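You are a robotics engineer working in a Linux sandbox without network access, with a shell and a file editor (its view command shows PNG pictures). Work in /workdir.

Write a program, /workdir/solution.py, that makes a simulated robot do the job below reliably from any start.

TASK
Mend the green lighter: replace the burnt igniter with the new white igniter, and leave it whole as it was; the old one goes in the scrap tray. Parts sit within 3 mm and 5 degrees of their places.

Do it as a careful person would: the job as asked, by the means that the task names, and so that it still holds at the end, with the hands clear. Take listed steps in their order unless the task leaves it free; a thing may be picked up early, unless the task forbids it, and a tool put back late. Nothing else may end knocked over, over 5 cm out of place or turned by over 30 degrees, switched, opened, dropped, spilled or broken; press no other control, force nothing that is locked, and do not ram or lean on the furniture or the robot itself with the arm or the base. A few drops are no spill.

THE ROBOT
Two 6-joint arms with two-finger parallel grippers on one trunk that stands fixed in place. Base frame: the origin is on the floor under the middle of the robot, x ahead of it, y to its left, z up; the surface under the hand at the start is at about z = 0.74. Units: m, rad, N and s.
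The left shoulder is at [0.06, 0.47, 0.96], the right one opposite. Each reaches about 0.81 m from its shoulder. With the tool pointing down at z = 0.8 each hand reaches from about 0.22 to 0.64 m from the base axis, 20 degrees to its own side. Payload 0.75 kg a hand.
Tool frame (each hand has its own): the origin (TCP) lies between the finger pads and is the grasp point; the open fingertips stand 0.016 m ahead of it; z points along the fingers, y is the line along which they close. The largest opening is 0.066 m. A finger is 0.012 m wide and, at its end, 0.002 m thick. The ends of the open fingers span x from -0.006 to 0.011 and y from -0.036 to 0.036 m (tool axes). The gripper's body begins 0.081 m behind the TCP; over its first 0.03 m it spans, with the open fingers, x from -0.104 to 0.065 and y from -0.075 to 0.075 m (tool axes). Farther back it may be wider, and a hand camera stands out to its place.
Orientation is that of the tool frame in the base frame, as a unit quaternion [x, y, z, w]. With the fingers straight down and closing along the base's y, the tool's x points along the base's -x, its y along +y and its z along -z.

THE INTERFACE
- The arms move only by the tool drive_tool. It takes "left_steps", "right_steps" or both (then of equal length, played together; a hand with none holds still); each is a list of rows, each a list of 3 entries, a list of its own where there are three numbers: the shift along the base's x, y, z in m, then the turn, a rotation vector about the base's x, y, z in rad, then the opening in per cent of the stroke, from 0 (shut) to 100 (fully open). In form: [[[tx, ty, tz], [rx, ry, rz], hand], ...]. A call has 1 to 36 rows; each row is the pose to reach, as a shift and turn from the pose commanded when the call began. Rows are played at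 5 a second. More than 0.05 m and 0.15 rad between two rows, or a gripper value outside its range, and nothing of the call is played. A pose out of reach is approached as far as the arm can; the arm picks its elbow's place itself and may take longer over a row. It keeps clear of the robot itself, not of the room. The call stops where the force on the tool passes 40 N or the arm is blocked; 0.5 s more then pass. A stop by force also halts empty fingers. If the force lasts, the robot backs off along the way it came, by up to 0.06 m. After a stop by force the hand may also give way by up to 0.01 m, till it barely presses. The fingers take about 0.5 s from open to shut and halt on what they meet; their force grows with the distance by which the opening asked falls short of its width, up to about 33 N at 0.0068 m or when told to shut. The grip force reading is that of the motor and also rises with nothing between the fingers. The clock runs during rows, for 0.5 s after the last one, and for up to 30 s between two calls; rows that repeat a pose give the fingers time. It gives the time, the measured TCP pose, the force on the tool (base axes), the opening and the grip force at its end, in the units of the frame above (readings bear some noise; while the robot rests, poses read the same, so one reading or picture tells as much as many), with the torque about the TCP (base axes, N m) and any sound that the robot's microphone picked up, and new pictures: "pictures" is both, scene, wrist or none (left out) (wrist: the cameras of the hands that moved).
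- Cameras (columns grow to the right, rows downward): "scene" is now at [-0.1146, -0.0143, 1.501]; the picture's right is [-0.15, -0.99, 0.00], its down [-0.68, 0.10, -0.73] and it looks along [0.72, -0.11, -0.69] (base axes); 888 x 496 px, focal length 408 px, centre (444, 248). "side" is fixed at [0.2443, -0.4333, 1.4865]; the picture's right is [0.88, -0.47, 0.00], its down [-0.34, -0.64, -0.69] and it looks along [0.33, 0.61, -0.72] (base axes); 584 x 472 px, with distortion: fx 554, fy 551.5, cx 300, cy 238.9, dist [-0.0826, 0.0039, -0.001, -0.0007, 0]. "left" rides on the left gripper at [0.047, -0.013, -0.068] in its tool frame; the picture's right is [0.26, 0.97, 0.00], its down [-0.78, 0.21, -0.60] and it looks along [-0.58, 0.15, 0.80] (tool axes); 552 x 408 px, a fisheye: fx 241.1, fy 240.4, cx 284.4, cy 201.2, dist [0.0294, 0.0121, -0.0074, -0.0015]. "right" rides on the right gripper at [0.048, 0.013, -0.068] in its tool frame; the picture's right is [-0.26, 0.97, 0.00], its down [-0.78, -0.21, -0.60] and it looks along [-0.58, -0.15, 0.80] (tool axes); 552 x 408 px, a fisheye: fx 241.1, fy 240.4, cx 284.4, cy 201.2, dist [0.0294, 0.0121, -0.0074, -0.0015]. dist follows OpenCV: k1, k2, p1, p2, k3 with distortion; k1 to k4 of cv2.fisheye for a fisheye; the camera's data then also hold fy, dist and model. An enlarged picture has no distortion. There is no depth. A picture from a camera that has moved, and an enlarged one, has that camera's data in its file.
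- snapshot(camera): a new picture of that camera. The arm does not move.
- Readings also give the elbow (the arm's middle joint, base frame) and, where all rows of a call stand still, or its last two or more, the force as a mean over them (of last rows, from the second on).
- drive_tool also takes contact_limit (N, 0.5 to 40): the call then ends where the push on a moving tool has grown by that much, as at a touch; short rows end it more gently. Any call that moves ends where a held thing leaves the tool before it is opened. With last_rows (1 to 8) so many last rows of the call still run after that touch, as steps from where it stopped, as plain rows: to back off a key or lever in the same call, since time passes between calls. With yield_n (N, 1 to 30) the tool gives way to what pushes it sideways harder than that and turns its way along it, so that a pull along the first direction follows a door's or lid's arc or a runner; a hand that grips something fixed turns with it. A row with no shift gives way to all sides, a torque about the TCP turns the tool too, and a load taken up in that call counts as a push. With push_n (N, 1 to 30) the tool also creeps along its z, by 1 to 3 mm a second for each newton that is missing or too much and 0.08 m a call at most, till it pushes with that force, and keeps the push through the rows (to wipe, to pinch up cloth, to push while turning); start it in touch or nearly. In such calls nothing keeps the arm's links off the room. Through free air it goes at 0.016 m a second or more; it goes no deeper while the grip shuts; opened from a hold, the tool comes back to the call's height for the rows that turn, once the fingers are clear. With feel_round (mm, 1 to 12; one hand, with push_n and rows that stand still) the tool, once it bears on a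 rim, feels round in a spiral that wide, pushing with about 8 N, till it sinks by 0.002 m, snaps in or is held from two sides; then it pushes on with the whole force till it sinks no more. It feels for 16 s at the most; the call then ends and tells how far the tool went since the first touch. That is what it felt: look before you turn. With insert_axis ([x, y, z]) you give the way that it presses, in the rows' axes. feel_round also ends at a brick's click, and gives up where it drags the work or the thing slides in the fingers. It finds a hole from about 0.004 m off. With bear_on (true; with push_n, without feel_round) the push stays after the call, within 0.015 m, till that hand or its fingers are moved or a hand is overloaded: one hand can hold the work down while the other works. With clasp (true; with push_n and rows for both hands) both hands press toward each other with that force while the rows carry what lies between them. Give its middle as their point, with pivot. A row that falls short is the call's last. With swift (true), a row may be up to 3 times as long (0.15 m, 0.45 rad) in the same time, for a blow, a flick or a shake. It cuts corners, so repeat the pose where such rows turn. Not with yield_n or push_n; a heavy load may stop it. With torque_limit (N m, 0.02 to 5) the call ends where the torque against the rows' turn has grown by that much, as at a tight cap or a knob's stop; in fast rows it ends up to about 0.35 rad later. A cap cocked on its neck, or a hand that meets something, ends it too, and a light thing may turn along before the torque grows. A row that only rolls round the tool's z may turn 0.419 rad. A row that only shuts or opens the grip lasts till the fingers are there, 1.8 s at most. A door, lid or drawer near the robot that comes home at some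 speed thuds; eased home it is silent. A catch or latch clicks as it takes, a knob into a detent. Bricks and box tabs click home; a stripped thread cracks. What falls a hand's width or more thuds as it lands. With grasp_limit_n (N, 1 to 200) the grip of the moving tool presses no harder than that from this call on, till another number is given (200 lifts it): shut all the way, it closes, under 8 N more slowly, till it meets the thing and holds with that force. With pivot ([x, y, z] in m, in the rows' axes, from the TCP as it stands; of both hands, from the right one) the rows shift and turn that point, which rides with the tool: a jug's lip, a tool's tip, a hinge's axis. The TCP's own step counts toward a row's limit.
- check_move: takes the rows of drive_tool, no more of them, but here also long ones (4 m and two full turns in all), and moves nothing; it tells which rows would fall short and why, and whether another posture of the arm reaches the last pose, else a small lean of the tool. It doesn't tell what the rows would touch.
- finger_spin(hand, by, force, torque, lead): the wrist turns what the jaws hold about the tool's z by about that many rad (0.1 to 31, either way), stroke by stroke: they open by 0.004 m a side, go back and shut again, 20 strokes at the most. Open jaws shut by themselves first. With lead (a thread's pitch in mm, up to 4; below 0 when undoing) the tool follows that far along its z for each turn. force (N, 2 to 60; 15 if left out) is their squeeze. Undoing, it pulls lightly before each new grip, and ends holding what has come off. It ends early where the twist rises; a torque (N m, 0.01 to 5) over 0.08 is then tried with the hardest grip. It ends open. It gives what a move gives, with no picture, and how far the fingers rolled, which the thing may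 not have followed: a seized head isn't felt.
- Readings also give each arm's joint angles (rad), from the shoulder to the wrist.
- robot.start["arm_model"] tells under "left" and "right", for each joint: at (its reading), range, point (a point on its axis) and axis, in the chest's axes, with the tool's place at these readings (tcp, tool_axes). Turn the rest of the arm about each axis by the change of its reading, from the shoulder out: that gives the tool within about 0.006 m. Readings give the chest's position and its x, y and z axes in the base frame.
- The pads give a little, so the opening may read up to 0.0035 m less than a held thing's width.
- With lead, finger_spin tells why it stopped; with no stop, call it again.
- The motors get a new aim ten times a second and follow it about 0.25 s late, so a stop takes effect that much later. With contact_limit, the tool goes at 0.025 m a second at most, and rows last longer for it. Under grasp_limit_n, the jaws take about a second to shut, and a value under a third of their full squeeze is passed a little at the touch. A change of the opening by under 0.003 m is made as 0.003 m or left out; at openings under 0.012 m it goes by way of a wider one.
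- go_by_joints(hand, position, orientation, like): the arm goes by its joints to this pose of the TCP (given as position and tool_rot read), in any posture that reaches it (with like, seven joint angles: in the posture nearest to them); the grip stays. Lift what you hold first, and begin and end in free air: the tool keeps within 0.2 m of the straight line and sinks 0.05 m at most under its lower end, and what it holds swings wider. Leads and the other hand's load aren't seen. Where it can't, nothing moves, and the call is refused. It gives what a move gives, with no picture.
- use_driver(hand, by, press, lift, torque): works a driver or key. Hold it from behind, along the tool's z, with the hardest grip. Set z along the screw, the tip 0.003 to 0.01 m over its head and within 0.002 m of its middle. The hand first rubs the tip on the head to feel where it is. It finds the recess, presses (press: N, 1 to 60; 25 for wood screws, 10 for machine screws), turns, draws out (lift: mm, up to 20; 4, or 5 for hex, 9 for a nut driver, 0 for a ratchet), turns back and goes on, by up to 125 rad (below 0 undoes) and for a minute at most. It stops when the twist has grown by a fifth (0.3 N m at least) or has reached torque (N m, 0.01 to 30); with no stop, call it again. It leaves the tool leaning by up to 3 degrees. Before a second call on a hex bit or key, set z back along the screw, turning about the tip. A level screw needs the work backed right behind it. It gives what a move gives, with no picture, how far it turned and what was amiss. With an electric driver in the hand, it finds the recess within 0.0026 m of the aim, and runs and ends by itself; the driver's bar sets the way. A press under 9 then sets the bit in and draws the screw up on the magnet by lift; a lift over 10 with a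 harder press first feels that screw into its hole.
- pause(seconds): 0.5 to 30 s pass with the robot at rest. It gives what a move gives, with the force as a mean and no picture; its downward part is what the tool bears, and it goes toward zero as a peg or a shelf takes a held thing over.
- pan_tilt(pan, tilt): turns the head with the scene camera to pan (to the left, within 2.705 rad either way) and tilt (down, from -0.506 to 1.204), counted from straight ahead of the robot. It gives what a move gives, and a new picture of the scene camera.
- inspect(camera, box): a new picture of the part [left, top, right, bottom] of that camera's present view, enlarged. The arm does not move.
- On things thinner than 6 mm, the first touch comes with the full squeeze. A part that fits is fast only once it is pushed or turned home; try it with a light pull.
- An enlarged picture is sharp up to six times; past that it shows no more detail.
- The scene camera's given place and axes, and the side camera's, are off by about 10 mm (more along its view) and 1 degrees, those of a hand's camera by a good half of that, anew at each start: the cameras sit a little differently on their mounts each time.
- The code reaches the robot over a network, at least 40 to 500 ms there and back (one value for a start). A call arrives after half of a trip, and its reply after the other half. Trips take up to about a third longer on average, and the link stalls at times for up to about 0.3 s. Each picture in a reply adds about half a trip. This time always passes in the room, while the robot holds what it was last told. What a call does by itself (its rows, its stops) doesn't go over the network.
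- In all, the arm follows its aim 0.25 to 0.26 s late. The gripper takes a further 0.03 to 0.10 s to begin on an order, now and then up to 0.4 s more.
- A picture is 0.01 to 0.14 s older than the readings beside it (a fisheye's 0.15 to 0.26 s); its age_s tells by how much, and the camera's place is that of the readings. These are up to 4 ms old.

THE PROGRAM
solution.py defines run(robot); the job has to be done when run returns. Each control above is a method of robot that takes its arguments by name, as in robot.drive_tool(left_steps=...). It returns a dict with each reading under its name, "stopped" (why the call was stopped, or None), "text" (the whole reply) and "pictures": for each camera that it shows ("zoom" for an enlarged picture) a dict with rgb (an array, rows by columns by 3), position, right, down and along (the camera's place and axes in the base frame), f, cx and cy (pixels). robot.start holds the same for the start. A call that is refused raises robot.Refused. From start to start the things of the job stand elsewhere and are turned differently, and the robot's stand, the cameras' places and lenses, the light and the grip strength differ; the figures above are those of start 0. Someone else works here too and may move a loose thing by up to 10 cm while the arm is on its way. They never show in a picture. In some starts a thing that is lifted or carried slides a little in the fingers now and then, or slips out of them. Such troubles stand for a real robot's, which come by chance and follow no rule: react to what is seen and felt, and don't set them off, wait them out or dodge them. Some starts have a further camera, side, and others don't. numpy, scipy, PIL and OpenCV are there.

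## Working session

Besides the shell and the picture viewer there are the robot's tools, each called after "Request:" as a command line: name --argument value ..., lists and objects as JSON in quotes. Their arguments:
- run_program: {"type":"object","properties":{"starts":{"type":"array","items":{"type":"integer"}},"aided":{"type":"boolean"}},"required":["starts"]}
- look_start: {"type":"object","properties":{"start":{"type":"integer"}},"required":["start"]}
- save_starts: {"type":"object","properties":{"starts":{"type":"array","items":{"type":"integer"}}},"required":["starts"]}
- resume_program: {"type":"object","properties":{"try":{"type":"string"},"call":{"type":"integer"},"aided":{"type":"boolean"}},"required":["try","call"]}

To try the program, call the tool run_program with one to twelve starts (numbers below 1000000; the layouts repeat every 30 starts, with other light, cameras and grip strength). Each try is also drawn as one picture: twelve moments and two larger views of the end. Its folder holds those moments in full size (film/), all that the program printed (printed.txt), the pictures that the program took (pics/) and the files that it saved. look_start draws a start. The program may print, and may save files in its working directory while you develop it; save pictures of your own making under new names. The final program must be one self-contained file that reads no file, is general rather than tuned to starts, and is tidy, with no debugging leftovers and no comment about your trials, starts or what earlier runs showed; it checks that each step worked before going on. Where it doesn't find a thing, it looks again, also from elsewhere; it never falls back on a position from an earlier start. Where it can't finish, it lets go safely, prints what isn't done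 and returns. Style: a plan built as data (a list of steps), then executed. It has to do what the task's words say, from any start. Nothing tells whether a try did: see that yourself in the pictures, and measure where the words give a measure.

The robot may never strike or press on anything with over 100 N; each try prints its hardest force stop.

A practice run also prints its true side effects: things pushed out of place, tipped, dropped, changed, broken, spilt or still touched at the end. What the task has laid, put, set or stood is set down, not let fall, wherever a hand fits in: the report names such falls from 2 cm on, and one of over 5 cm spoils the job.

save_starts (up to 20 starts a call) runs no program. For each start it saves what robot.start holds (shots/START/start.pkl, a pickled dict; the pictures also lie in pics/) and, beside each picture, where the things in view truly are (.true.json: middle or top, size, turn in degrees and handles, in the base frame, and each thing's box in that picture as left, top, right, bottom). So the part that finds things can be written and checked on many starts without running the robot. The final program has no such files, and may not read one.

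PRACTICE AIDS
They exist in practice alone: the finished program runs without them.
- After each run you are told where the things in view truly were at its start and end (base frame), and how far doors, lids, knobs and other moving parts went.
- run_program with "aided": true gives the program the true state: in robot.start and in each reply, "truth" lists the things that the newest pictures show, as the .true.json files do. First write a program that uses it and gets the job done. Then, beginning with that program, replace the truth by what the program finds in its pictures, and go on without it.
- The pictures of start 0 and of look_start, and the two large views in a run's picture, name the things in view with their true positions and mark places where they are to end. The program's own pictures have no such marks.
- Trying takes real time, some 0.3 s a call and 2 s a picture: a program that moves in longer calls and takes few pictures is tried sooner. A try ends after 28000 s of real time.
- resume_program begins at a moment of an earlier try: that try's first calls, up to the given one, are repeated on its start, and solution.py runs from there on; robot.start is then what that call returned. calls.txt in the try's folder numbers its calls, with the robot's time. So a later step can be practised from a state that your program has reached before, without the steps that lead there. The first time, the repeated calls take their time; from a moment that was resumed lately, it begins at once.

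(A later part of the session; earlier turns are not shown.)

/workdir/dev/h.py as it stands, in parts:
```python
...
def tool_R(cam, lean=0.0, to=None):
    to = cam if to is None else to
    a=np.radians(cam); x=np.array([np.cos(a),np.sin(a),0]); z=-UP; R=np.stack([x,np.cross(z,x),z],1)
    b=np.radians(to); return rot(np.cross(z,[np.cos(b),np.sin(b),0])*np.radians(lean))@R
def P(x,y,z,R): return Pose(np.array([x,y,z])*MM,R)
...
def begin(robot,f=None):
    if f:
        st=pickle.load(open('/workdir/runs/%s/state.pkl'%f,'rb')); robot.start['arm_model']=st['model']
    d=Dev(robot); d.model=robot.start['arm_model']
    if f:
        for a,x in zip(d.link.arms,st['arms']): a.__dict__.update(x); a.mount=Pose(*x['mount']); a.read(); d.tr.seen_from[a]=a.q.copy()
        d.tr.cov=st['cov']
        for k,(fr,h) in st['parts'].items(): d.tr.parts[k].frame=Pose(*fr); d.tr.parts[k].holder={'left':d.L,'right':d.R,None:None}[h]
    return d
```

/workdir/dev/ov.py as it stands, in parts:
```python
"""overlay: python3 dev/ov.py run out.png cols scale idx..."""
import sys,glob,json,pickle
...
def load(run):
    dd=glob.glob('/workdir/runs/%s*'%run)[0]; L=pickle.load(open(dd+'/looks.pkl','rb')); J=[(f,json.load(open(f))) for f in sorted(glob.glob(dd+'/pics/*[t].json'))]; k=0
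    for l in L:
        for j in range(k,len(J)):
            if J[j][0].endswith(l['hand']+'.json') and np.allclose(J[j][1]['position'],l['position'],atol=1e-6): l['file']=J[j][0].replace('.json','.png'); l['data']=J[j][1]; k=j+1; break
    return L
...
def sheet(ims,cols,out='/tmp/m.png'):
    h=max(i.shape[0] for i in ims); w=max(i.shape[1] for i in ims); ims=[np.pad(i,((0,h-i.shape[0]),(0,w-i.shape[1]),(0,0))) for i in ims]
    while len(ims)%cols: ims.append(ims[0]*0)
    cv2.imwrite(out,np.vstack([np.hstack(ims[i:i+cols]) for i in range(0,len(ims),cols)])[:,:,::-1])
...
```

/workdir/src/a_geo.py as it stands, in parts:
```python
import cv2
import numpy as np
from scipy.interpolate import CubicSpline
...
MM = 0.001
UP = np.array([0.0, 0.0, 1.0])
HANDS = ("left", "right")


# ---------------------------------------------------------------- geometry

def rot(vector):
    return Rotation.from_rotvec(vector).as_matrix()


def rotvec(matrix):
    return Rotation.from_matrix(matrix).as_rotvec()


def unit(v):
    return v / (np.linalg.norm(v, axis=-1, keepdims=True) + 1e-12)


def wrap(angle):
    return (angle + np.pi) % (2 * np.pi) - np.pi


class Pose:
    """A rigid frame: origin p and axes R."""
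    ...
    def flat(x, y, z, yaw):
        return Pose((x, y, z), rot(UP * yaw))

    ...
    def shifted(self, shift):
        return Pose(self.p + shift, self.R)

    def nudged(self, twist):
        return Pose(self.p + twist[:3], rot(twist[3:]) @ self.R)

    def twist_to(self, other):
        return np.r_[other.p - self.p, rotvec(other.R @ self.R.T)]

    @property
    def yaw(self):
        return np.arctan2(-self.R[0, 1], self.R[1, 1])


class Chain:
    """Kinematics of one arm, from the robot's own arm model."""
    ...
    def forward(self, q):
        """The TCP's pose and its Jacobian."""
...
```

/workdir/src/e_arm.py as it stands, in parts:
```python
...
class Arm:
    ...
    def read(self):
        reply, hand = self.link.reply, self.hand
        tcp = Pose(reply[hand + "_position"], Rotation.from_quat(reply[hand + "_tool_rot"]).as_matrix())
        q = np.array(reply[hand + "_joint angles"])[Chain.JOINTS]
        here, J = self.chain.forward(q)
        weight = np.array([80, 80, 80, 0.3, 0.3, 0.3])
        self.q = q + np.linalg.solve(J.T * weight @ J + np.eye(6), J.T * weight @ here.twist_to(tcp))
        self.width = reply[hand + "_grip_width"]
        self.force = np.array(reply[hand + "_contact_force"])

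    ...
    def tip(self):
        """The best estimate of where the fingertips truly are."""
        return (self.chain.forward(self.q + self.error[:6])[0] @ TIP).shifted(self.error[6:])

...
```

Request:
run_program --starts '[0,1,2]' --aided true

```text
start 0: the program ran to its end; ended at 152 s after 110 calls; force stops 0; side effects: none; picture: runs/037_start0/film.png
truly, at the start (base frame, m): white igniter middle [0.485, 0.285, 0.757], turned -90.0 degrees; red trigger middle [0.574, 0.172, 0.764], turned -90.0 degrees; green case cover middle [0.572, 0.202, 0.771], turned -90.0 degrees; nose collar middle [0.565, 0.116, 0.764], turned 88.0 degrees; scrap tray top [0.485, -0.135, 0.755], turned -90.0 degrees; scrap tray middle [0.485, -0.135, 0.762], turned -90.0 degrees; green lighter middle [0.572, 0.146, 0.76], turned -90.0 degrees; gas lighter board middle [0.555, 0.12, 0.745], turned -90.0 degrees
truly, at the end (base frame, m): white igniter middle [0.485, 0.285, 0.757], turned -90.0 degrees; red trigger middle [0.574, 0.172, 0.764], turned -90.0 degrees; green case cover middle [0.572, 0.202, 0.771], turned -90.0 degrees; nose collar middle [0.565, 0.116, 0.764], turned 88.0 degrees; scrap tray top [0.485, -0.135, 0.755], turned -90.0 degrees; scrap tray middle [0.485, -0.135, 0.762], turned -90.0 degrees; green lighter middle [0.572, 0.146, 0.76], turned -90.0 degrees; gas lighter board middle [0.555, 0.12, 0.745], turned -90.0 degrees
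l A   0.5  1.1 -2.1 >-2.2  0.1 -0.6 |   0.0 -1.0  0.2 >-0.0 -1.2  1.6 |   0.6 -0.5  1.5 > 0.2 -0.3  0.9 |  -0.6  0.2 -0.4 >-0.8  0.3  0.2 |
l B   0.6  0.5 -0.1 >-0.2  0.7 -1.4 |  -0.6  0.5 -0.9 >-1.0  0.7 -0.4 |   1.4 -1.0  1.2 >-0.1  0.2  0.3 |  -0.1 -0.7  0.4 >-0.3  0.2  0.4 |
l C  -1.8  1.8 -2.2 > 0.9 -1.3  0.5 |   0.6  0.5 -0.3 > 0.1  0.1  0.3 |   0.4 -0.5  0.3 >-1.0 -0.1 -0.8 |  -0.4 -0.4  1.0 >-0.8  0.4 -1.5 |
l D   0.3  0.2 -0.2 >-0.6  1.3 -1.8 |  -1.3 -1.6  1.0 >-0.6  0.7 -0.4 |   1.0 -1.2  2.1 >-0.7  0.5 -2.3 |   1.0 -0.4  1.2 >-1.9  0.6 -2.5 |
r A   1.3 -0.6  1.9 > 0.2  0.7  0.8 |   0.3  0.6  0.9 >-0.4 -0.0  0.1 |  -1.0 -0.6 -0.5 > 0.3  0.0 -0.7 |   0.6  0.7  0.5 > 0.0 -0.1  0.6 |
r B  -0.5 -0.2  0.4 >-0.9 -0.9 -1.7 |   0.6  0.0  0.4 > 0.0 -0.3 -1.1 |   1.5 -1.9 -0.5 >-0.2 -0.1 -1.2 |  -0.2  1.1  0.7 >-0.9  0.3 -0.7 |
r C  -0.5 -0.4 -0.4 >-1.0 -0.5 -0.7 |   0.7 -0.3  0.7 >-1.1 -1.0 -2.1 |   0.5  0.8  0.0 >-0.2 -0.1 -1.4 |  -0.8 -0.7 -1.9 >-0.2 -0.3 -0.4 |
r D   0.5  0.3 -0.5 > 0.3 -0.6 -0.0 |   0.9  1.5  2.5 >-0.1 -0.9 -0.8 |  -0.6  1.4  2.0 >-1.1 -0.6 -0.5 |   0.4  0.4  1.1 >-0.7  0.9 -0.2 |

start 1: the program ran to its end; ended at 175 s after 110 calls; force stops 0; side effects: none; picture: runs/037_start1/film.png
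truly, at the start (base frame, m): white igniter middle [0.485, 0.284, 0.757], turned -90.0 degrees; green case cover middle [0.572, 0.202, 0.771], turned -90.0 degrees; nose collar middle [0.565, 0.116, 0.764], turned 88.0 degrees; scrap tray top [0.485, -0.135, 0.755], turned -90.0 degrees; scrap tray middle [0.485, -0.135, 0.762], turned -90.0 degrees; green lighter middle [0.572, 0.146, 0.76], turned -90.0 degrees; gas lighter board middle [0.555, 0.12, 0.745], turned -90.0 degrees
truly, at the end (base frame, m): white igniter middle [0.485, 0.284, 0.757], turned -90.0 degrees; green case cover middle [0.572, 0.202, 0.771], turned -90.0 degrees; nose collar middle [0.565, 0.116, 0.764], turned 88.0 degrees; scrap tray top [0.485, -0.135, 0.755], turned -90.0 degrees; scrap tray middle [0.485, -0.135, 0.762], turned -90.0 degrees; green lighter middle [0.572, 0.146, 0.76], turned -90.0 degrees; gas lighter board middle [0.555, 0.12, 0.745], turned -90.0 degrees
l A   0.8  0.3 -1.1 > 0.2  0.3  0.2 |  -0.5 -0.2 -0.8 > 0.5 -0.1  0.5 |  -0.4  1.1  0.0 >-0.8  1.8 -1.1 |  -0.2 -0.1  0.8 >-0.4  1.0 -1.1 |
l B   0.6 -0.3  0.0 >-0.4  0.3  0.3 |   0.4  0.4  0.6 >-0.3  0.2  0.1 |  -0.0  0.2  0.6 >-0.8  0.3  0.5 |  -1.0 -0.2  0.1 >-0.9  1.7 -3.1 |
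l C  -0.9  1.0 -1.5 >-1.7  1.8 -3.0 |   0.9 -0.8  1.1 >-0.9  0.7 -1.8 |   0.1  0.6 -1.6 >-0.5  0.7 -0.9 |  -0.1 -0.3 -1.0 >-0.9  0.0  0.1 |
l D  -0.3  1.0 -0.8 >-1.1  0.5 -1.6 |   1.3  0.4  1.8 >-0.2  0.1 -0.2 |   0.5  0.2  0.1 >-0.1  0.1  0.2 |   0.3 -1.4  1.9 >-1.1  0.8 -2.2 |
r A  -0.8 -1.9 -2.9 >-0.5 -1.2 -1.5 |   0.9  0.7  1.7 > 0.2 -0.6 -1.3 |  -0.5 -0.8 -0.9 >-1.0  0.3 -0.4 |   0.6  0.2  0.8 >-1.0 -0.3 -1.2 |
r B   0.7 -1.8 -0.8 >-0.3 -1.6 -1.3 |   0.1  0.4  0.9 >-0.1 -0.3  0.3 |   0.4 -0.6  0.2 >-1.5 -0.7 -1.0 |  -0.6 -0.4  0.7 >-1.3 -0.3 -0.7 |
r C  -0.2 -0.4 -0.8 > 0.2  1.0  0.2 |  -0.3  0.1  0.8 >-0.4  0.1 -0.6 |  -0.1  0.2  0.7 > 1.2  0.1 -0.3 |  -1.2 -0.6 -1.6 >-0.4 -0.5 -0.6 |
r D   0.2 -0.7  0.1 > 0.2 -0.4 -0.6 |   1.5  1.7  3.6 >-1.1 -1.7 -3.2 |  -1.1 -1.6 -2.5 >-1.0 -0.9 -2.5 |   1.1  0.3  2.3 >-0.7 -1.6 -3.7 |

start 2: the program ran to its end; ended at 154 s after 110 calls; force stops 0; side effects: none; picture: runs/037_start2/film.png
truly, at the start (base frame, m): white igniter middle [0.485, 0.284, 0.757], turned -90.0 degrees; green case cover middle [0.572, 0.202, 0.771], turned -90.0 degrees; nose collar middle [0.565, 0.116, 0.764], turned 88.0 degrees; scrap tray top [0.485, -0.135, 0.755], turned -90.0 degrees; scrap tray middle [0.485, -0.135, 0.762], turned -90.0 degrees; gas lighter board middle [0.555, 0.12, 0.745], turned -90.0 degrees; green lighter middle [0.572, 0.146, 0.76], turned -90.0 degrees
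truly, at the end (base frame, m): white igniter middle [0.485, 0.284, 0.757], turned -90.0 degrees; green case cover middle [0.572, 0.202, 0.771], turned -90.0 degrees; nose collar middle [0.565, 0.116, 0.764], turned 88.0 degrees; scrap tray top [0.485, -0.135, 0.755], turned -90.0 degrees; scrap tray middle [0.485, -0.135, 0.762], turned -90.0 degrees; green lighter middle [0.572, 0.146, 0.76], turned -90.0 degrees; gas lighter board middle [0.555, 0.12, 0.745], turned -90.0 degrees
l A  -1.3 -0.1 -3.7 >-1.9 -1.3  0.0 |  -1.1  1.0 -0.1 >-0.5  0.8  0.2 |   2.0 -2.6  5.0 >-0.6  1.0 -1.8 |   0.5  0.7 -0.4 > 0.2 -0.7 -0.1 |
l B   0.8  1.5 -1.5 >-0.8  1.3 -1.6 |   0.6  1.2 -0.6 >-1.5  0.4 -1.7 |  -1.1 -1.3  1.0 >-0.5  1.6 -2.6 |   0.4 -0.4  0.2 >-0.2  0.2 -0.1 |
l C  -0.6 -0.5 -2.2 >-0.8 -0.2 -0.1 |   0.7  0.6  0.7 >-0.9  1.0 -1.7 |   0.2  1.7  0.7 > 0.8  0.2  0.1 |  -1.1  1.1 -1.7 >-0.7  0.4 -0.9 |
l D   1.1  1.9 -1.2 >-0.7  1.0 -2.1 |  -0.8 -0.9  0.5 >-0.6  0.8 -2.0 |   2.0 -1.2  3.1 >-1.4  0.6 -2.1 |  -1.1  3.0 -1.5 >-1.5  2.1 -2.1 |
r A   0.9 -2.0  0.4 > 0.0 -1.4 -2.4 |  -0.8 -1.5 -3.0 >-1.0 -2.0 -1.8 |  -0.4 -0.2 -2.6 > 0.0 -0.1 -0.4 |  -0.2 -1.0  2.4 > 0.1 -0.0 -0.4 |
r B  -0.0 -0.3 -0.4 >-0.7 -0.8 -1.1 |  -1.6 -0.9  0.3 >-1.7 -2.2 -3.6 |   0.0 -1.7 -3.3 >-0.9 -1.9 -2.0 |   0.8 -0.4  0.1 >-0.7 -0.2 -0.6 |
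r C   0.3 -0.9 -0.5 >-0.1 -1.6 -2.3 |   0.1 -1.5 -2.0 >-0.2  1.0 -1.3 |  -0.7  0.8  0.6 >-1.3 -0.0 -1.1 |   0.1  0.5  1.2 > 0.0 -0.5 -0.6 |
r D   0.5 -1.4 -0.4 >-0.8 -0.8 -1.2 |  -0.4 -0.3 -1.8 >-1.0 -1.1 -1.8 |   0.1  2.4  3.1 > 1.0 -0.9 -1.2 |   1.2  2.2  2.9 >-1.6 -1.2 -2.2 |
```

```bash
cd /workdir && cat > /tmp/a.py <<'E'
exec(open('dev/ov.py').read())
W=np.array([80, 80, 80, 0.3, 0.3, 0.3])
def data(run,h):
    raw=pickle.load(open('runs/%s/raw.pkl'%run,'rb')); st=pickle.load(open('runs/%s/state.pkl'%run,'rb'))
    ch=Chain(st['model'][h],np.array([0.0002,-0.0001,0.9601])); Q=[];C=[]
    for i,r in enumerate(raw[:-1]):
        q=np.array(r[h+'_joint angles'])[Chain.JOINTS]; t=Pose(r[h+'_position'],Rotation.from_quat(r[h+'_tool_rot']).as_matrix())
        here,J=ch.forward(q); Q.append(q+np.linalg.solve(J.T*W@J+np.eye(6),J.T*W@here.twist_to(t))); C.append(raw[i+1]['cmd'][h=='right'])
    return np.array(Q),np.array(C)
ims=[]
for run in ('037_start0','037_start1','037_start2'):
  for h in HANDS:
    Q,C=data(run,h); rg=range(6,56) if h=='left' else range(59,108)
    for j in range(5):
        im=np.full((240,360,3),255,np.uint8); rg2=[i for i in rg if np.abs(Q[i]-Q[i-1]).max()<0.08]
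        e=(C-Q)[rg2,j]*1e3; m=np.median(e); sy=3.5 if j==1 else 7
        cv2.line(im,(180,0),(180,240),(200,200,200)); cv2.line(im,(0,120),(360,120),(200,200,200))
        for i in rg2:
            dq=(Q[i,j]-Q[i-1,j])*1e3; cv2.circle(im,(int(180+dq*4),int(120-((C[i,j]-Q[i,j])*1e3-m)*sy)),2,(255,0,0) if (Q[i]-Q[i-1])[1]>0 else (0,0,255),-1)
        cv2.putText(im,'%s %s j%d m%.0f'%(run[-1],h,j,m),(2,12),0,0.45,(0,0,0)); cv2.rectangle(im,(0,0),(359,239),(0,0,0)); cv2.line(im,(5,120),(5,int(120-10*sy)),(0,150,0),2); cv2.line(im,(180,235),(220,235),(0,150,0),2); ims.append(im)
sheet(ims,5)
E
python3 /tmp/a.py
```

```text
(no output)
```

View /tmp/m.png

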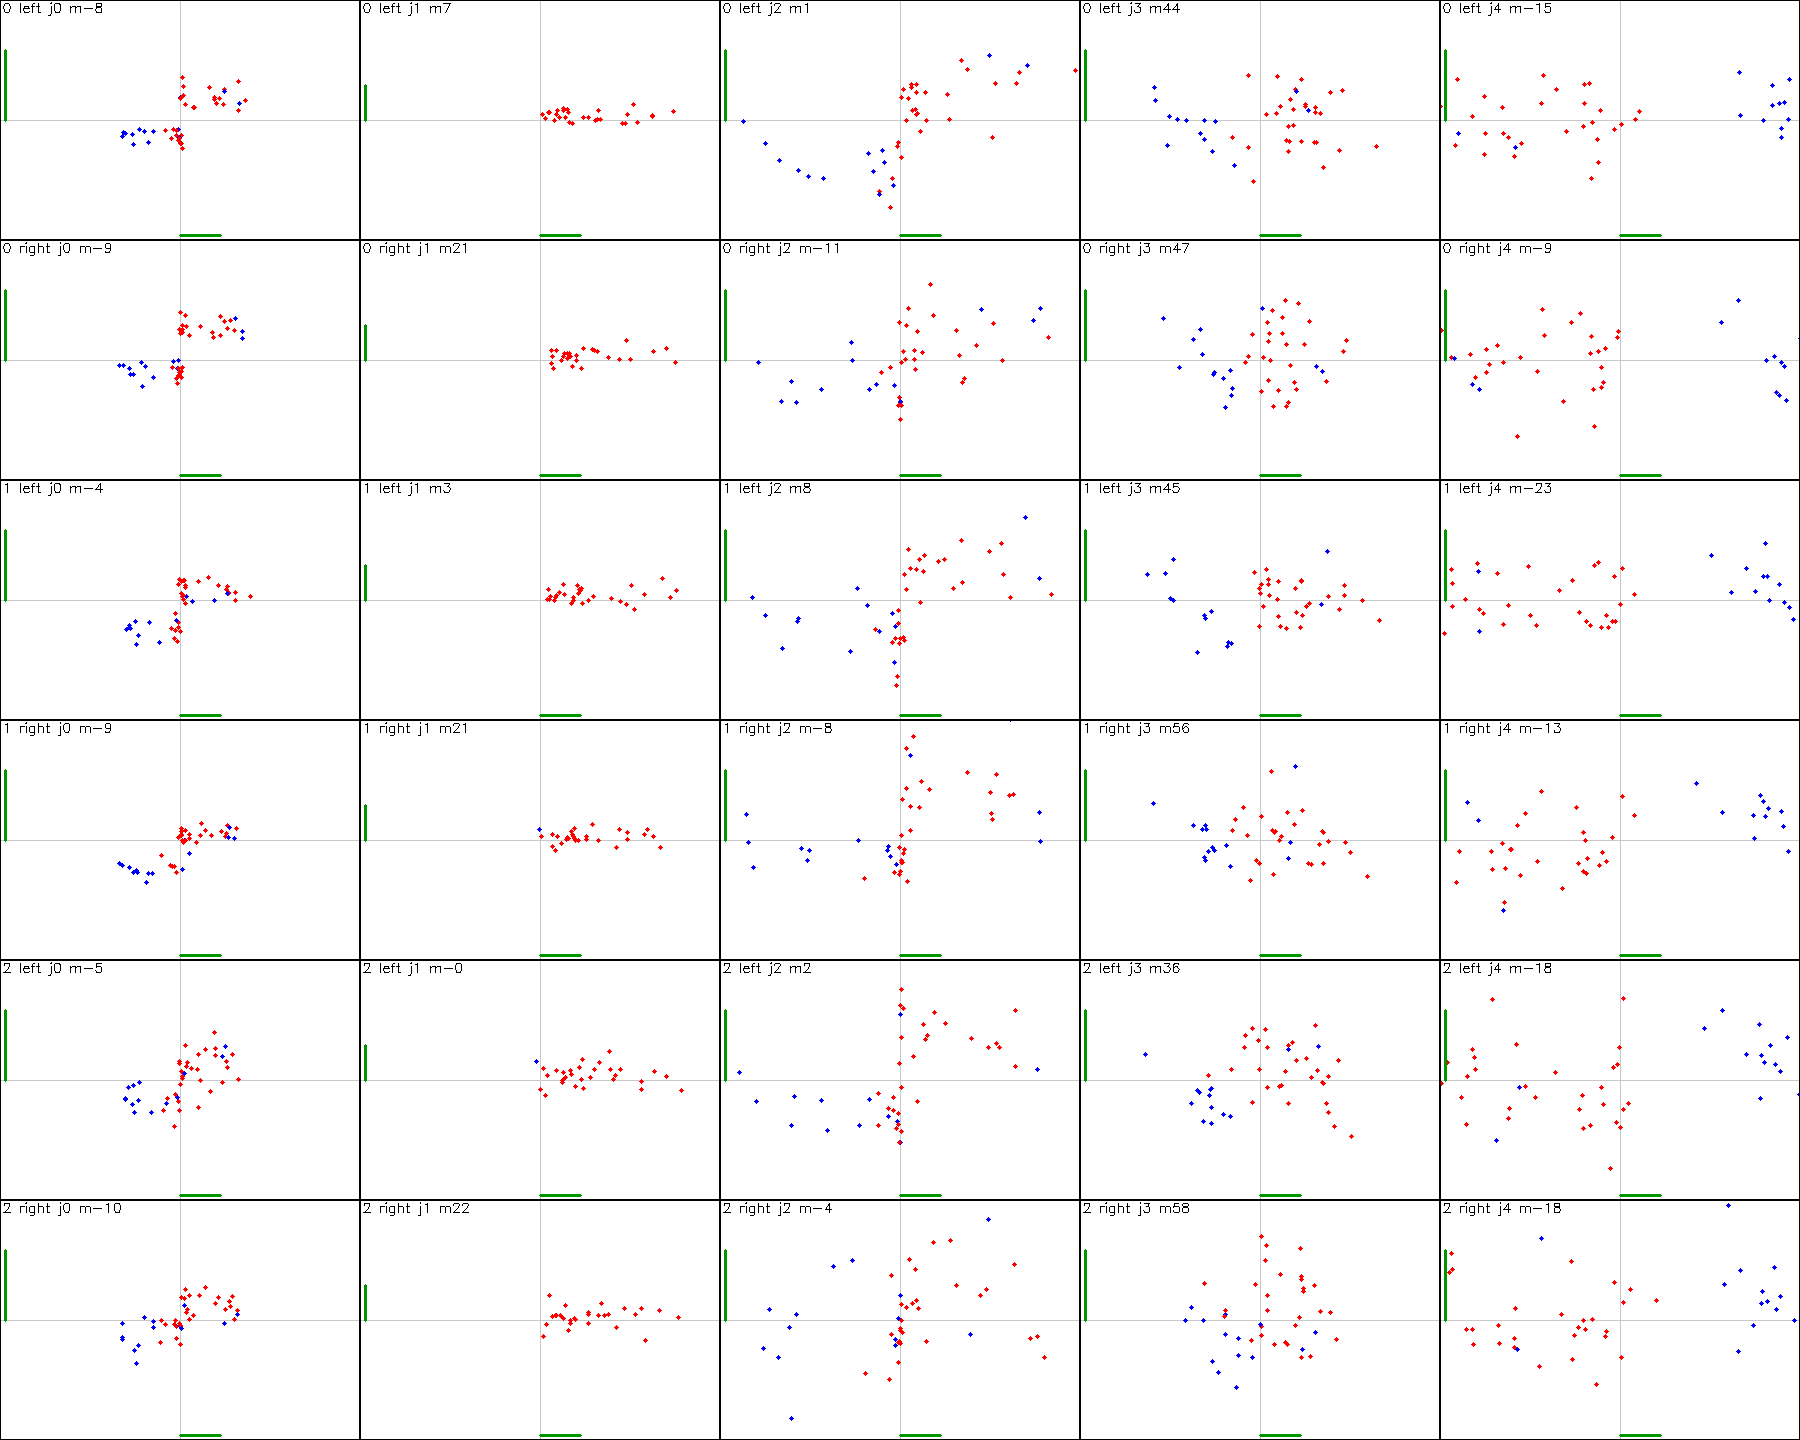

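```bash
cd /workdir && mkdir -p old && cp -r src old/src1 && cp dev/h.py old/h1.py && python3 - <<'E'
s=open('src/a_geo.py').read()
s=s.replace('import cv2\n','''"""Mends the green lighter: collar, cover and trigger off, igniter changed, all put back.

The joints are soft and their readings are off by degrees, so every move is aimed by the hand
cameras: outlines of the parts are fitted to the pictures, and one filter keeps track of the
parts and of the arms' errors. The job itself is the list PLAN at the end.
"""
import copy

import cv2
''',1)
s=s.replace('''HANDS = ("left", "right")
''','''HANDS = ("left", "right")


class Trouble(Exception):
    """Something didn't go as it should."""
''')
s=s.replace('''    @property
    def yaw(self):
        return np.arctan2(-self.R[0, 1], self.R[1, 1])
''','''    def raised(self, height):
        return self.shifted(UP * height)

    @property
    def yaw(self):
        return np.arctan2(-self.R[0, 1], self.R[1, 1])

    @property
    def angle(self):
        return np.linalg.norm(rotvec(self.R))


def at(x, y, z, R=None):
    """A pose given in mm."""
    return Pose(np.array([x, y, z]) * MM, R)


def pointing(heading, lean):
    """Tool axes: fingers down, camera on the side of `heading`, fingertips leaning that way; in degrees."""
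    return Rotation.from_euler("ZYX", [heading, -lean, 180], degrees=True).as_matrix()
''')
s=s.replace('''def wrap(angle):
    return (angle + np.pi) % (2 * np.pi) - np.pi


''','')
open('src/a_geo.py','w').write(s)
E
cat > src/b_pic.py <<'E'


# ---------------------------------------------------------------- pictures

def sample(image, uv):
    return map_coordinates(image, [uv[..., 1], uv[..., 0]], order=1, mode="nearest")


class Edges:
    """Edge points of a thing, in its own frame.

    Each point is a ring of candidates, of which the outermost one makes the outline from a given
    view. Seen from the camera, the picture's `channel` is higher to the left of the direction `along`.
    """

    def __init__(self, channel, rings, along):
        self.channel, self.rings, self.along = channel, rings, along

    @staticmethod
    def of_wall(channel, line, along, profile):
        """A wall over a line in the plane, with a profile of (inset, height); in mm."""
        inward = along[:, ::-1] * [-1, 1]
        inset, height = np.transpose(profile)
        xy = line[:, None] + inward[:, None] * inset[:, None]
        rings = np.concatenate([xy, np.broadcast_to(height[:, None], xy[..., :1].shape)], -1)
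        return Edges(channel, rings * MM, np.c_[along, np.zeros(len(along))])

    @staticmethod
    def curved(channel, knots, profile, step):
        knots = np.array(knots, float)
        length = np.r_[0, np.cumsum(np.linalg.norm(np.diff(knots, axis=0), axis=1))]
        curve, places = CubicSpline(length, knots, bc_type="natural"), np.arange(step / 2, length[-1], step)
        return Edges.of_wall(channel, curve(places), unit(curve(places, 1)), profile)

    @staticmethod
    def straight(channel, corners, profile, step):
        line, along = [], []
        for a, b in zip(np.array(corners[:-1], float), np.array(corners[1:], float)):
            n = max(2, int(np.linalg.norm(b - a) / step))
            line += [a + (b - a) * (i + 1) / (n + 1) for i in range(n)]
            along += [unit(b - a)] * n
        return Edges.of_wall(channel, np.array(line), np.array(along), profile)

    def outline(self, pose, eye):
        """The outline's points and directions, for a thing at `pose` seen from `eye`."""
        rings, along = pose(self.rings), self.along @ pose.R.T
        sight = unit(rings - eye)
        outward = np.cross(sight.mean(1), along)
        return rings[np.arange(len(rings)), np.einsum("nkc,nc->nk", sight, outward).argmax(1)], along


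def points_of(shape):
    return np.vstack([edges.rings.reshape(-1, 3) for edges in shape])


class Picture:
    """One picture with its camera; `pose` may be replaced by a better one."""

    def __init__(self, data):
        axes = np.stack([data["right"], data["down"], data["along"]], 1)
        self.pose = Pose(data["position"], Rotation.from_matrix(axes).as_matrix())
        self.focal = np.array([data["f"], data.get("fy", data["f"])])
        self.centre = np.array([data["cx"], data["cy"]]) - 0.5
        self.fisheye = data["dist"] if data.get("model") == "fisheye" else None
        self.rgb = cv2.GaussianBlur(np.asarray(data["rgb"], np.float32), (0, 0), 0.7)
        self.clear = np.zeros(self.rgb.shape[:2], np.uint8)
        self.clear[3:-3, 3:-3] = 1
        if self.fisheye is not None:
            v, u = np.indices(self.clear.shape)
            self.clear[np.hypot(u - self.centre[0], v - self.centre[1]) > 1.09 * self.focal[0]] = 0
        r, g, b = self.rgb.transpose(2, 0, 1)
        light, green = r + g + b, (g - 0.6 * r - 0.4 * b) / 6
        self.channels = {
            "green": green,
            "red": -green,
            "brass": (g - b) / (light + 30) / 0.025,
            "cool": (b - r) / (light + 30) / 0.02,
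            "grey": -np.ptp(self.rgb, axis=2) / (light + 30) / 0.025,
            "light": light / 25,
            "dark": -light / 25,
        }

    def _stretch(self, angle):
        return 1 + sum(k * angle ** (2 * i + 2) for i, k in enumerate(self.fisheye))

    def project(self, points):
        X = (np.asarray(points) - self.pose.p) @ self.pose.R
        if self.fisheye is None:
            return X[..., :2] / np.maximum(X[..., 2:], 1e-3) * self.focal + self.centre
        radius = np.hypot(X[..., 0], X[..., 1]) + 1e-12
        angle = np.minimum(np.arctan2(radius, X[..., 2]), 1.5)
        return X[..., :2] * (angle * self._stretch(angle) / radius)[..., None] * self.focal + self.centre

    def without(self, *bodies):
        """The same picture, with what lies behind these bodies (sets of points) marked as hidden."""
        view = copy.copy(self)
        view.clear = self.clear.copy()
        for points in bodies:
            hull = cv2.convexHull(np.round(self.project(points)).astype(np.int32))
            cv2.fillConvexPoly(view.clear, hull, 0)
            cv2.polylines(view.clear, [hull], True, 0, 4)
        return view

    def measure(self, edges, pose, reach):
        """Seeks the edges of a thing at `pose` within `reach` pixels.

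        Gives, for each edge point in view: its place, the pixels per metre by which it would move
        across the edge, the pixels by which the picture's edge is off, and whether there is one.
        """
        points, along = edges.outline(pose, self.pose.p)
        uv = self.project(points)
        seen = sample(self.clear, uv) > 0
        points, along, uv = points[seen], along[seen], uv[seen]
        tangent = unit(self.project(points + 1e-4 * along) - uv)
        normal = tangent[:, ::-1] * [-1, 1]
        slope = np.stack([((self.project(points + 1e-5 * e) - uv) * normal).sum(1) / 1e-5 for e in np.eye(3)], 1)
        steps = np.arange(-reach - 1.5, reach + 1.51, 0.5)
        line = uv[:, None] + steps[:, None] * normal[:, None]
        profile = sum(sample(self.channels[edges.channel], line + k * tangent[:, None]) for k in (-1, 0, 1)) / 3
        fall = (profile[:, :-4] - profile[:, 4:]) * sample(self.clear, line[:, 2:-2])
        n, best = np.arange(len(uv)), fall[:, 1:-1].argmax(1) + 1
        before, peak, after = fall[n, best - 1], fall[n, best], fall[n, best + 1]
        fine = np.clip(0.5 * (before - after) / np.minimum(before - 2 * peak + after, -1e-9), -1, 1)
        return points, slope, steps[best + 2] + 0.5 * fine, (peak > 1) & (peak >= np.maximum(before, after))

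    def seek(self, shape, centre, radius):
        """Where a thing lies flat within `radius` of `centre`, turned any way: (score up to 1, pose).

        The picture is redrawn as seen from above, and the outline is slid and turned over it.
        """
        own = points_of(shape)
        middle = (own.min(0) + own.max(0)) / 2
        size = np.linalg.norm((own - middle)[:, :2], axis=1).max()
        centre = centre + UP * middle[2]
        cell = max(size / 45, 0.5 * np.linalg.norm(centre - self.pose.p) / self.focal[0], 0.8 * MM)
        half, span = int(1.3 * size / cell) + 2, int(radius / cell)
        steps = np.arange(-half - span, half + span + 1) * cell
        grid = centre + np.stack(np.meshgrid(steps, steps, [0.0], indexing="ij"), -1)[:, :, 0]
        uv = self.project(grid)
        clear = cv2.erode(sample(self.clear, uv), np.ones((3, 3)))
        slopes = {}
        for name in {edges.channel for edges in shape}:
            slope = np.stack(np.gradient(cv2.GaussianBlur(sample(self.channels[name], uv), (0, 0), 1.1)), -1)
            slopes[name] = np.float32(slope * clear[..., None] / np.sqrt((slope ** 2).sum(-1, keepdims=True) + 0.36))
        count, best = sum(len(edges.rings) for edges in shape), (-1.0, None)
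        for yaw in np.linspace(-np.pi, np.pi, int(3 * size / cell) + 8, endpoint=False):
            pose = Pose.flat(*centre, yaw) @ Pose(-middle)
            stencils = {name: np.zeros((2 * half + 1, 2 * half + 1, 2), np.float32) for name in slopes}
            for edges in shape:
                points, along = edges.outline(pose, self.pose.p)
                sight = points - self.pose.p
                points = self.pose.p + sight * (centre[2] - self.pose.p[2]) / sight[:, 2:]
                i, j = np.clip(np.round((points - centre)[:, :2] / cell).astype(int) + half, 0, 2 * half).T
                np.add.at(stencils[edges.channel], (i, j), along[:, 1::-1] * [-1, 1] / count)
            score = sum(cv2.matchTemplate(slopes[name], stencils[name], cv2.TM_CCORR) for name in slopes)
            i, j = np.unravel_index(score.argmax(), score.shape)
            if score[i, j] > best[0]:
                best = (score[i, j], pose.shifted([(i - span) * cell, (j - span) * cell, 0]))
        return best
E
cat > src/c_shapes.py <<'E'


# ---------------------------------------------------------------- the things' shapes
# In mm. The lighter's y points to its tail, its x to the trigger's side, and z is counted from the
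# surface that it lies on; the cover and the trigger share its frame when they are in place.

def box(x, y):
    return [(-x, -y), (x, -y), (x, y), (-x, y), (-x, -y)]


TABLE_Z, BOARD_Z, TRAY_FLOOR = 0.740, 0.751, 4 * MM
SEAM, HEIGHT, BARREL_X = 13.0, 26.0, -6.8
COLLAR_ON, COLLAR_OFF = -30.0, -122.0
OUTLINE = [(2.8, -17.3), (6.1, -14.3), (11.3, -11.4), (16.5, -8.3), (21.5, -3.1), (25.1, 4.2), (26.8, 14.0),
           (27.0, 24.0), (26.3, 34.0), (25.2, 44.0), (22.3, 64.0), (19.4, 84.0), (17.0, 104.0),
           (14.8, 124.0), (12.9, 133.8), (10.3, 140.6), (5.6, 144.7), (-2.0, 146.5), (-8.0, 146.8),
           (-15.0, 146.0), (-21.4, 143.5), (-25.0, 137.2), (-26.5, 128.0), (-26.9, 104.0), (-26.5, 84.0),
           (-25.8, 64.0), (-24.8, 44.0), (-23.5, 24.0), (-21.6, 4.1), (-20.0, -5.8), (-17.5, -18.3)]
WALL = [(0.0, 0.0), (0.08, 7.0), (0.14, 9.0), (0.42, 10.5), (0.95, 11.7), (1.85, 12.5), (3.0, 13.0)]
UPPER_WALL = [(inset, SEAM + z) for inset, z in WALL]
LOWER_WALL = [(inset, SEAM - z) for inset, z in WALL]
OCTAGON = [(7, 1), (0, 8), (0, 18), (7, 25)]

BOARD = [Edges.straight("cool", box(128, 318), [(0, 0)], 5.0)]
TRAY = [Edges.straight("light", box(38, 42), [(0, 5)], 2.0), Edges.straight("dark", box(45, 50), [(0, 21)], 2.0)]
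CLOSED = [Edges.curved("green", OUTLINE, UPPER_WALL + LOWER_WALL, 2.0)]
COVER = [Edges.curved("green", OUTLINE, UPPER_WALL, 2.0)]
SHELL = [Edges.curved("green", OUTLINE, LOWER_WALL, 2.0)]
COLLAR = [Edges.straight("grey", [(12 * s, -10 * s), (12 * s, 10 * s)], OCTAGON, 1.0) for s in (1, -1)] + [
    Edges.straight("grey", [(a * s, 13 * s), (b * s, 13 * s)], [(0, 8), (0, 18)], 0.5)
    for s in (1, -1) for a, b in ((11, 7), (-7, -11))]
TRIGGER = [Edges.straight("red", [(1.6, 41.4), (-12.9, 41.4), (-12.9, 1.6), (-7.0, 1.6), (-7.0, 19.3), (-2.0, 22.9),
                                  (5.0, 24.3), (13.0, 22.9), (17.8, 20.2), (17.8, 41.4), (10.4, 41.4)],
                          [(0, 6), (0, 20.6), (0.4, 21)], 1.2),
           Edges.straight("red", [(10.4, 41.4), (10.4, 48.6), (1.6, 48.6), (1.6, 41.4)],
                          [(0, 19), (0, 20.6), (0.4, 21)], 1.2)]
PLUNGER = Edges.straight("dark", [(-3.6, -12), (-3.6, -20.4), (3.6, -20.4), (3.6, -12)], [(0, 2.6), (0, 9.4)], 0.8)
NEW = [Edges.straight("brass", [(5.7, 8.8), (5.7, 20.5), (-5.7, 20.5), (-5.7, 8.8)], [(0, 0.5), (0, 11.5)], 0.8),
       Edges.straight("brass", [(-5.7, 8.8), (5.7, 8.8)], [(0, 11.7)], 0.8),
       Edges.straight("light", [(-6, 2), (-6, -11), (6, -11), (6, 2)], [(0, 11.6)], 1.0), PLUNGER]
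BURNT = [Edges.straight("dark", [(5.9, -11), (5.9, 20.5), (-5.9, 20.5), (-5.9, -11)], [(0, 0.5), (0, 11.5)], 1.0),
         PLUNGER]

# The fingers, in the frame of their tips, and the hand cameras' usual poses in that frame; in m.
TIP, STROKE = at(2.5, 0, 16), 0.066
MOUNT = {"left": Pose((0.0450, -0.0126, -0.0836), rot([-0.5434, -0.4182, 1.2640])),
         "right": Pose((0.0451, 0.0126, -0.0835), rot([-0.4478, -0.5826, 1.7592]))}


def finger_section(width, side, up, bulge=0.0):
    """The four corners of one finger's cross-section, `up` metres from its tip."""
    inner, outer = width / 2 + 0.09 * up, width / 2 + 0.00156 + 0.451 * up + bulge
    front, back = 0.005 + 0.2 * up, -0.005 - 0.328 * up
    return np.array([[front, side * outer, -up], [front, side * inner, -up],
                     [back, side * inner, -up], [back, side * outer, -up]])


def finger_edges(width):
    points, along = [], []
    for side in (-1, 1):
        end, root = finger_section(width, side, 0.0), finger_section(width, side, 0.03)
        for a, b in ((root[0], end[0]), (end[1], end[2]), (end[2], root[2])):
            n = int(np.linalg.norm(b - a) / 0.0012)
            points += [a + (b - a) * (i + 0.5) / n for i in range(1, n - 1)]
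            along += [side * unit(b - a)] * (n - 2)
    return Edges("dark", np.array(points)[:, None], np.array(along))
E
cat > /tmp/a.py <<'E'
import glob,pickle,time
for f in sorted(glob.glob('/workdir/src/[a-c]_*.py')): exec(open(f).read())
exec(open('dev/h.py').read().split('def P(')[0]); print(np.abs(pointing(-90,24)-tool_R(-90,24)).max())
for k in range(20):
    s=pickle.load(open('shots/%d/start.pkl'%k,'rb')); p=Picture(s['pictures']['scene']); o=''; t=time.time()
    for sh,tr in ((BOARD,(555,120)),(CLOSED,(572,146)),(TRAY,(485,-135)),(NEW,(485,285))):
        sc,po=p.seek(sh,np.array([0.5,0.05,BOARD_Z]),0.35); o+=' | %.2f %4.0f %4.0f %4.0f'%(sc,*(po.p[:2]*1e3-tr),np.degrees(po.yaw))
    print(k,o,'%.1f'%(time.time()-t))
E
python3 /tmp/a.py
```

```text
2.220446049250313e-16
0  | 0.81  -10   -2   -1 | 0.92  -10   -5   -1 | 0.67   -7    5 -180 | 0.76   -4   -4    3 12.1
1  | 0.75  -32   -9 -180 | 0.85  -30  -10   -1 | 0.62  -20    5   -1 | 0.71  -26  -11   -0 10.6
2  | 0.90   -2   -9 -180 | 0.93   -0  -10   -1 | 0.74    5  -11   -1 | 0.62   -1  -11   -0 9.5
3  | 0.86   13   29 -180 | 0.91   10   33    1 | 0.68   14   25 -180 | 0.79    6   31    3 10.2
4  | 0.85   -2   -9    1 | 0.91   -4   -9   -1 | 0.63    0   -9 -180 | 0.70   -4   -9    3 10.4
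5  | 0.80   21   -2 -180 | 0.91   21    3    1 | 0.73   22   -6 -180 | 0.70   15    3    0 9.0
6  | 0.89   -2   21 -180 | 0.92   -8   16   -1 | 0.64   -3   13   -1 | 0.72   -8   17   -0 10.9
7  | 0.80  -10    6 -177 | 0.90   -5    8    1 | 0.68    9    8   -1 | 0.71   -9    5   -0 9.9
8  | 0.88    6   -9 -180 | 0.85    6   -9    1 | 0.67   12   -7 -180 | 0.71    4   -8    4 7.4
9  | 0.79   21   21 -180 | 0.89   23   27    1 | 0.70   17   13   -3 | 0.68   17   29   -0 8.5
10  | 0.82    6  -25 -180 | 0.90   16  -22    1 | 0.66   24  -29   -1 | 0.70   11  -20    4 9.0
11  | 0.91   28  -17 -180 | 0.89   32  -14    1 | 0.75   31  -17   -1 | 0.72   28  -13    4 6.7
12  | 0.83  -17   -2 -177 | 0.93  -19   -5   -1 | 0.68  -10    0 -180 | 0.77  -18   -7    3 10.4
13  | 0.80   44   -2    1 | 0.88   42    3    1 | 0.64   47   -6    1 | 0.74   35    1    3 10.6
14  | 0.84  -32   -9    1 | 0.90  -25  -10   -1 | 0.72  -11   -6   -1 | 0.76  -24  -11    3 9.4
15  | 0.79   21   13   -1 | 0.88   29   18    1 | 0.74   19    5   -1 | 0.66   22   20   -0 9.4
16  | 0.83  -10   13   -1 | 0.88   -6   12   -1 | 0.70   -7   12   -3 | 0.70   -4   13    4 8.3
17  | 0.79  -10   -9 -180 | 0.86  -10  -14   -1 | 0.67  -13  -16   -1 | 0.72  -10  -13    4 9.6
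18  | 0.84  -10   -2 -180 | 0.93   -5   -1    1 | 0.71    5    0 -180 | 0.80   -7   -4    3 9.8
19  | 0.80   -2   13 -180 | 0.92    1   10    1 | 0.75    3    8    1 | 0.79   -2   10    3 10.7
```

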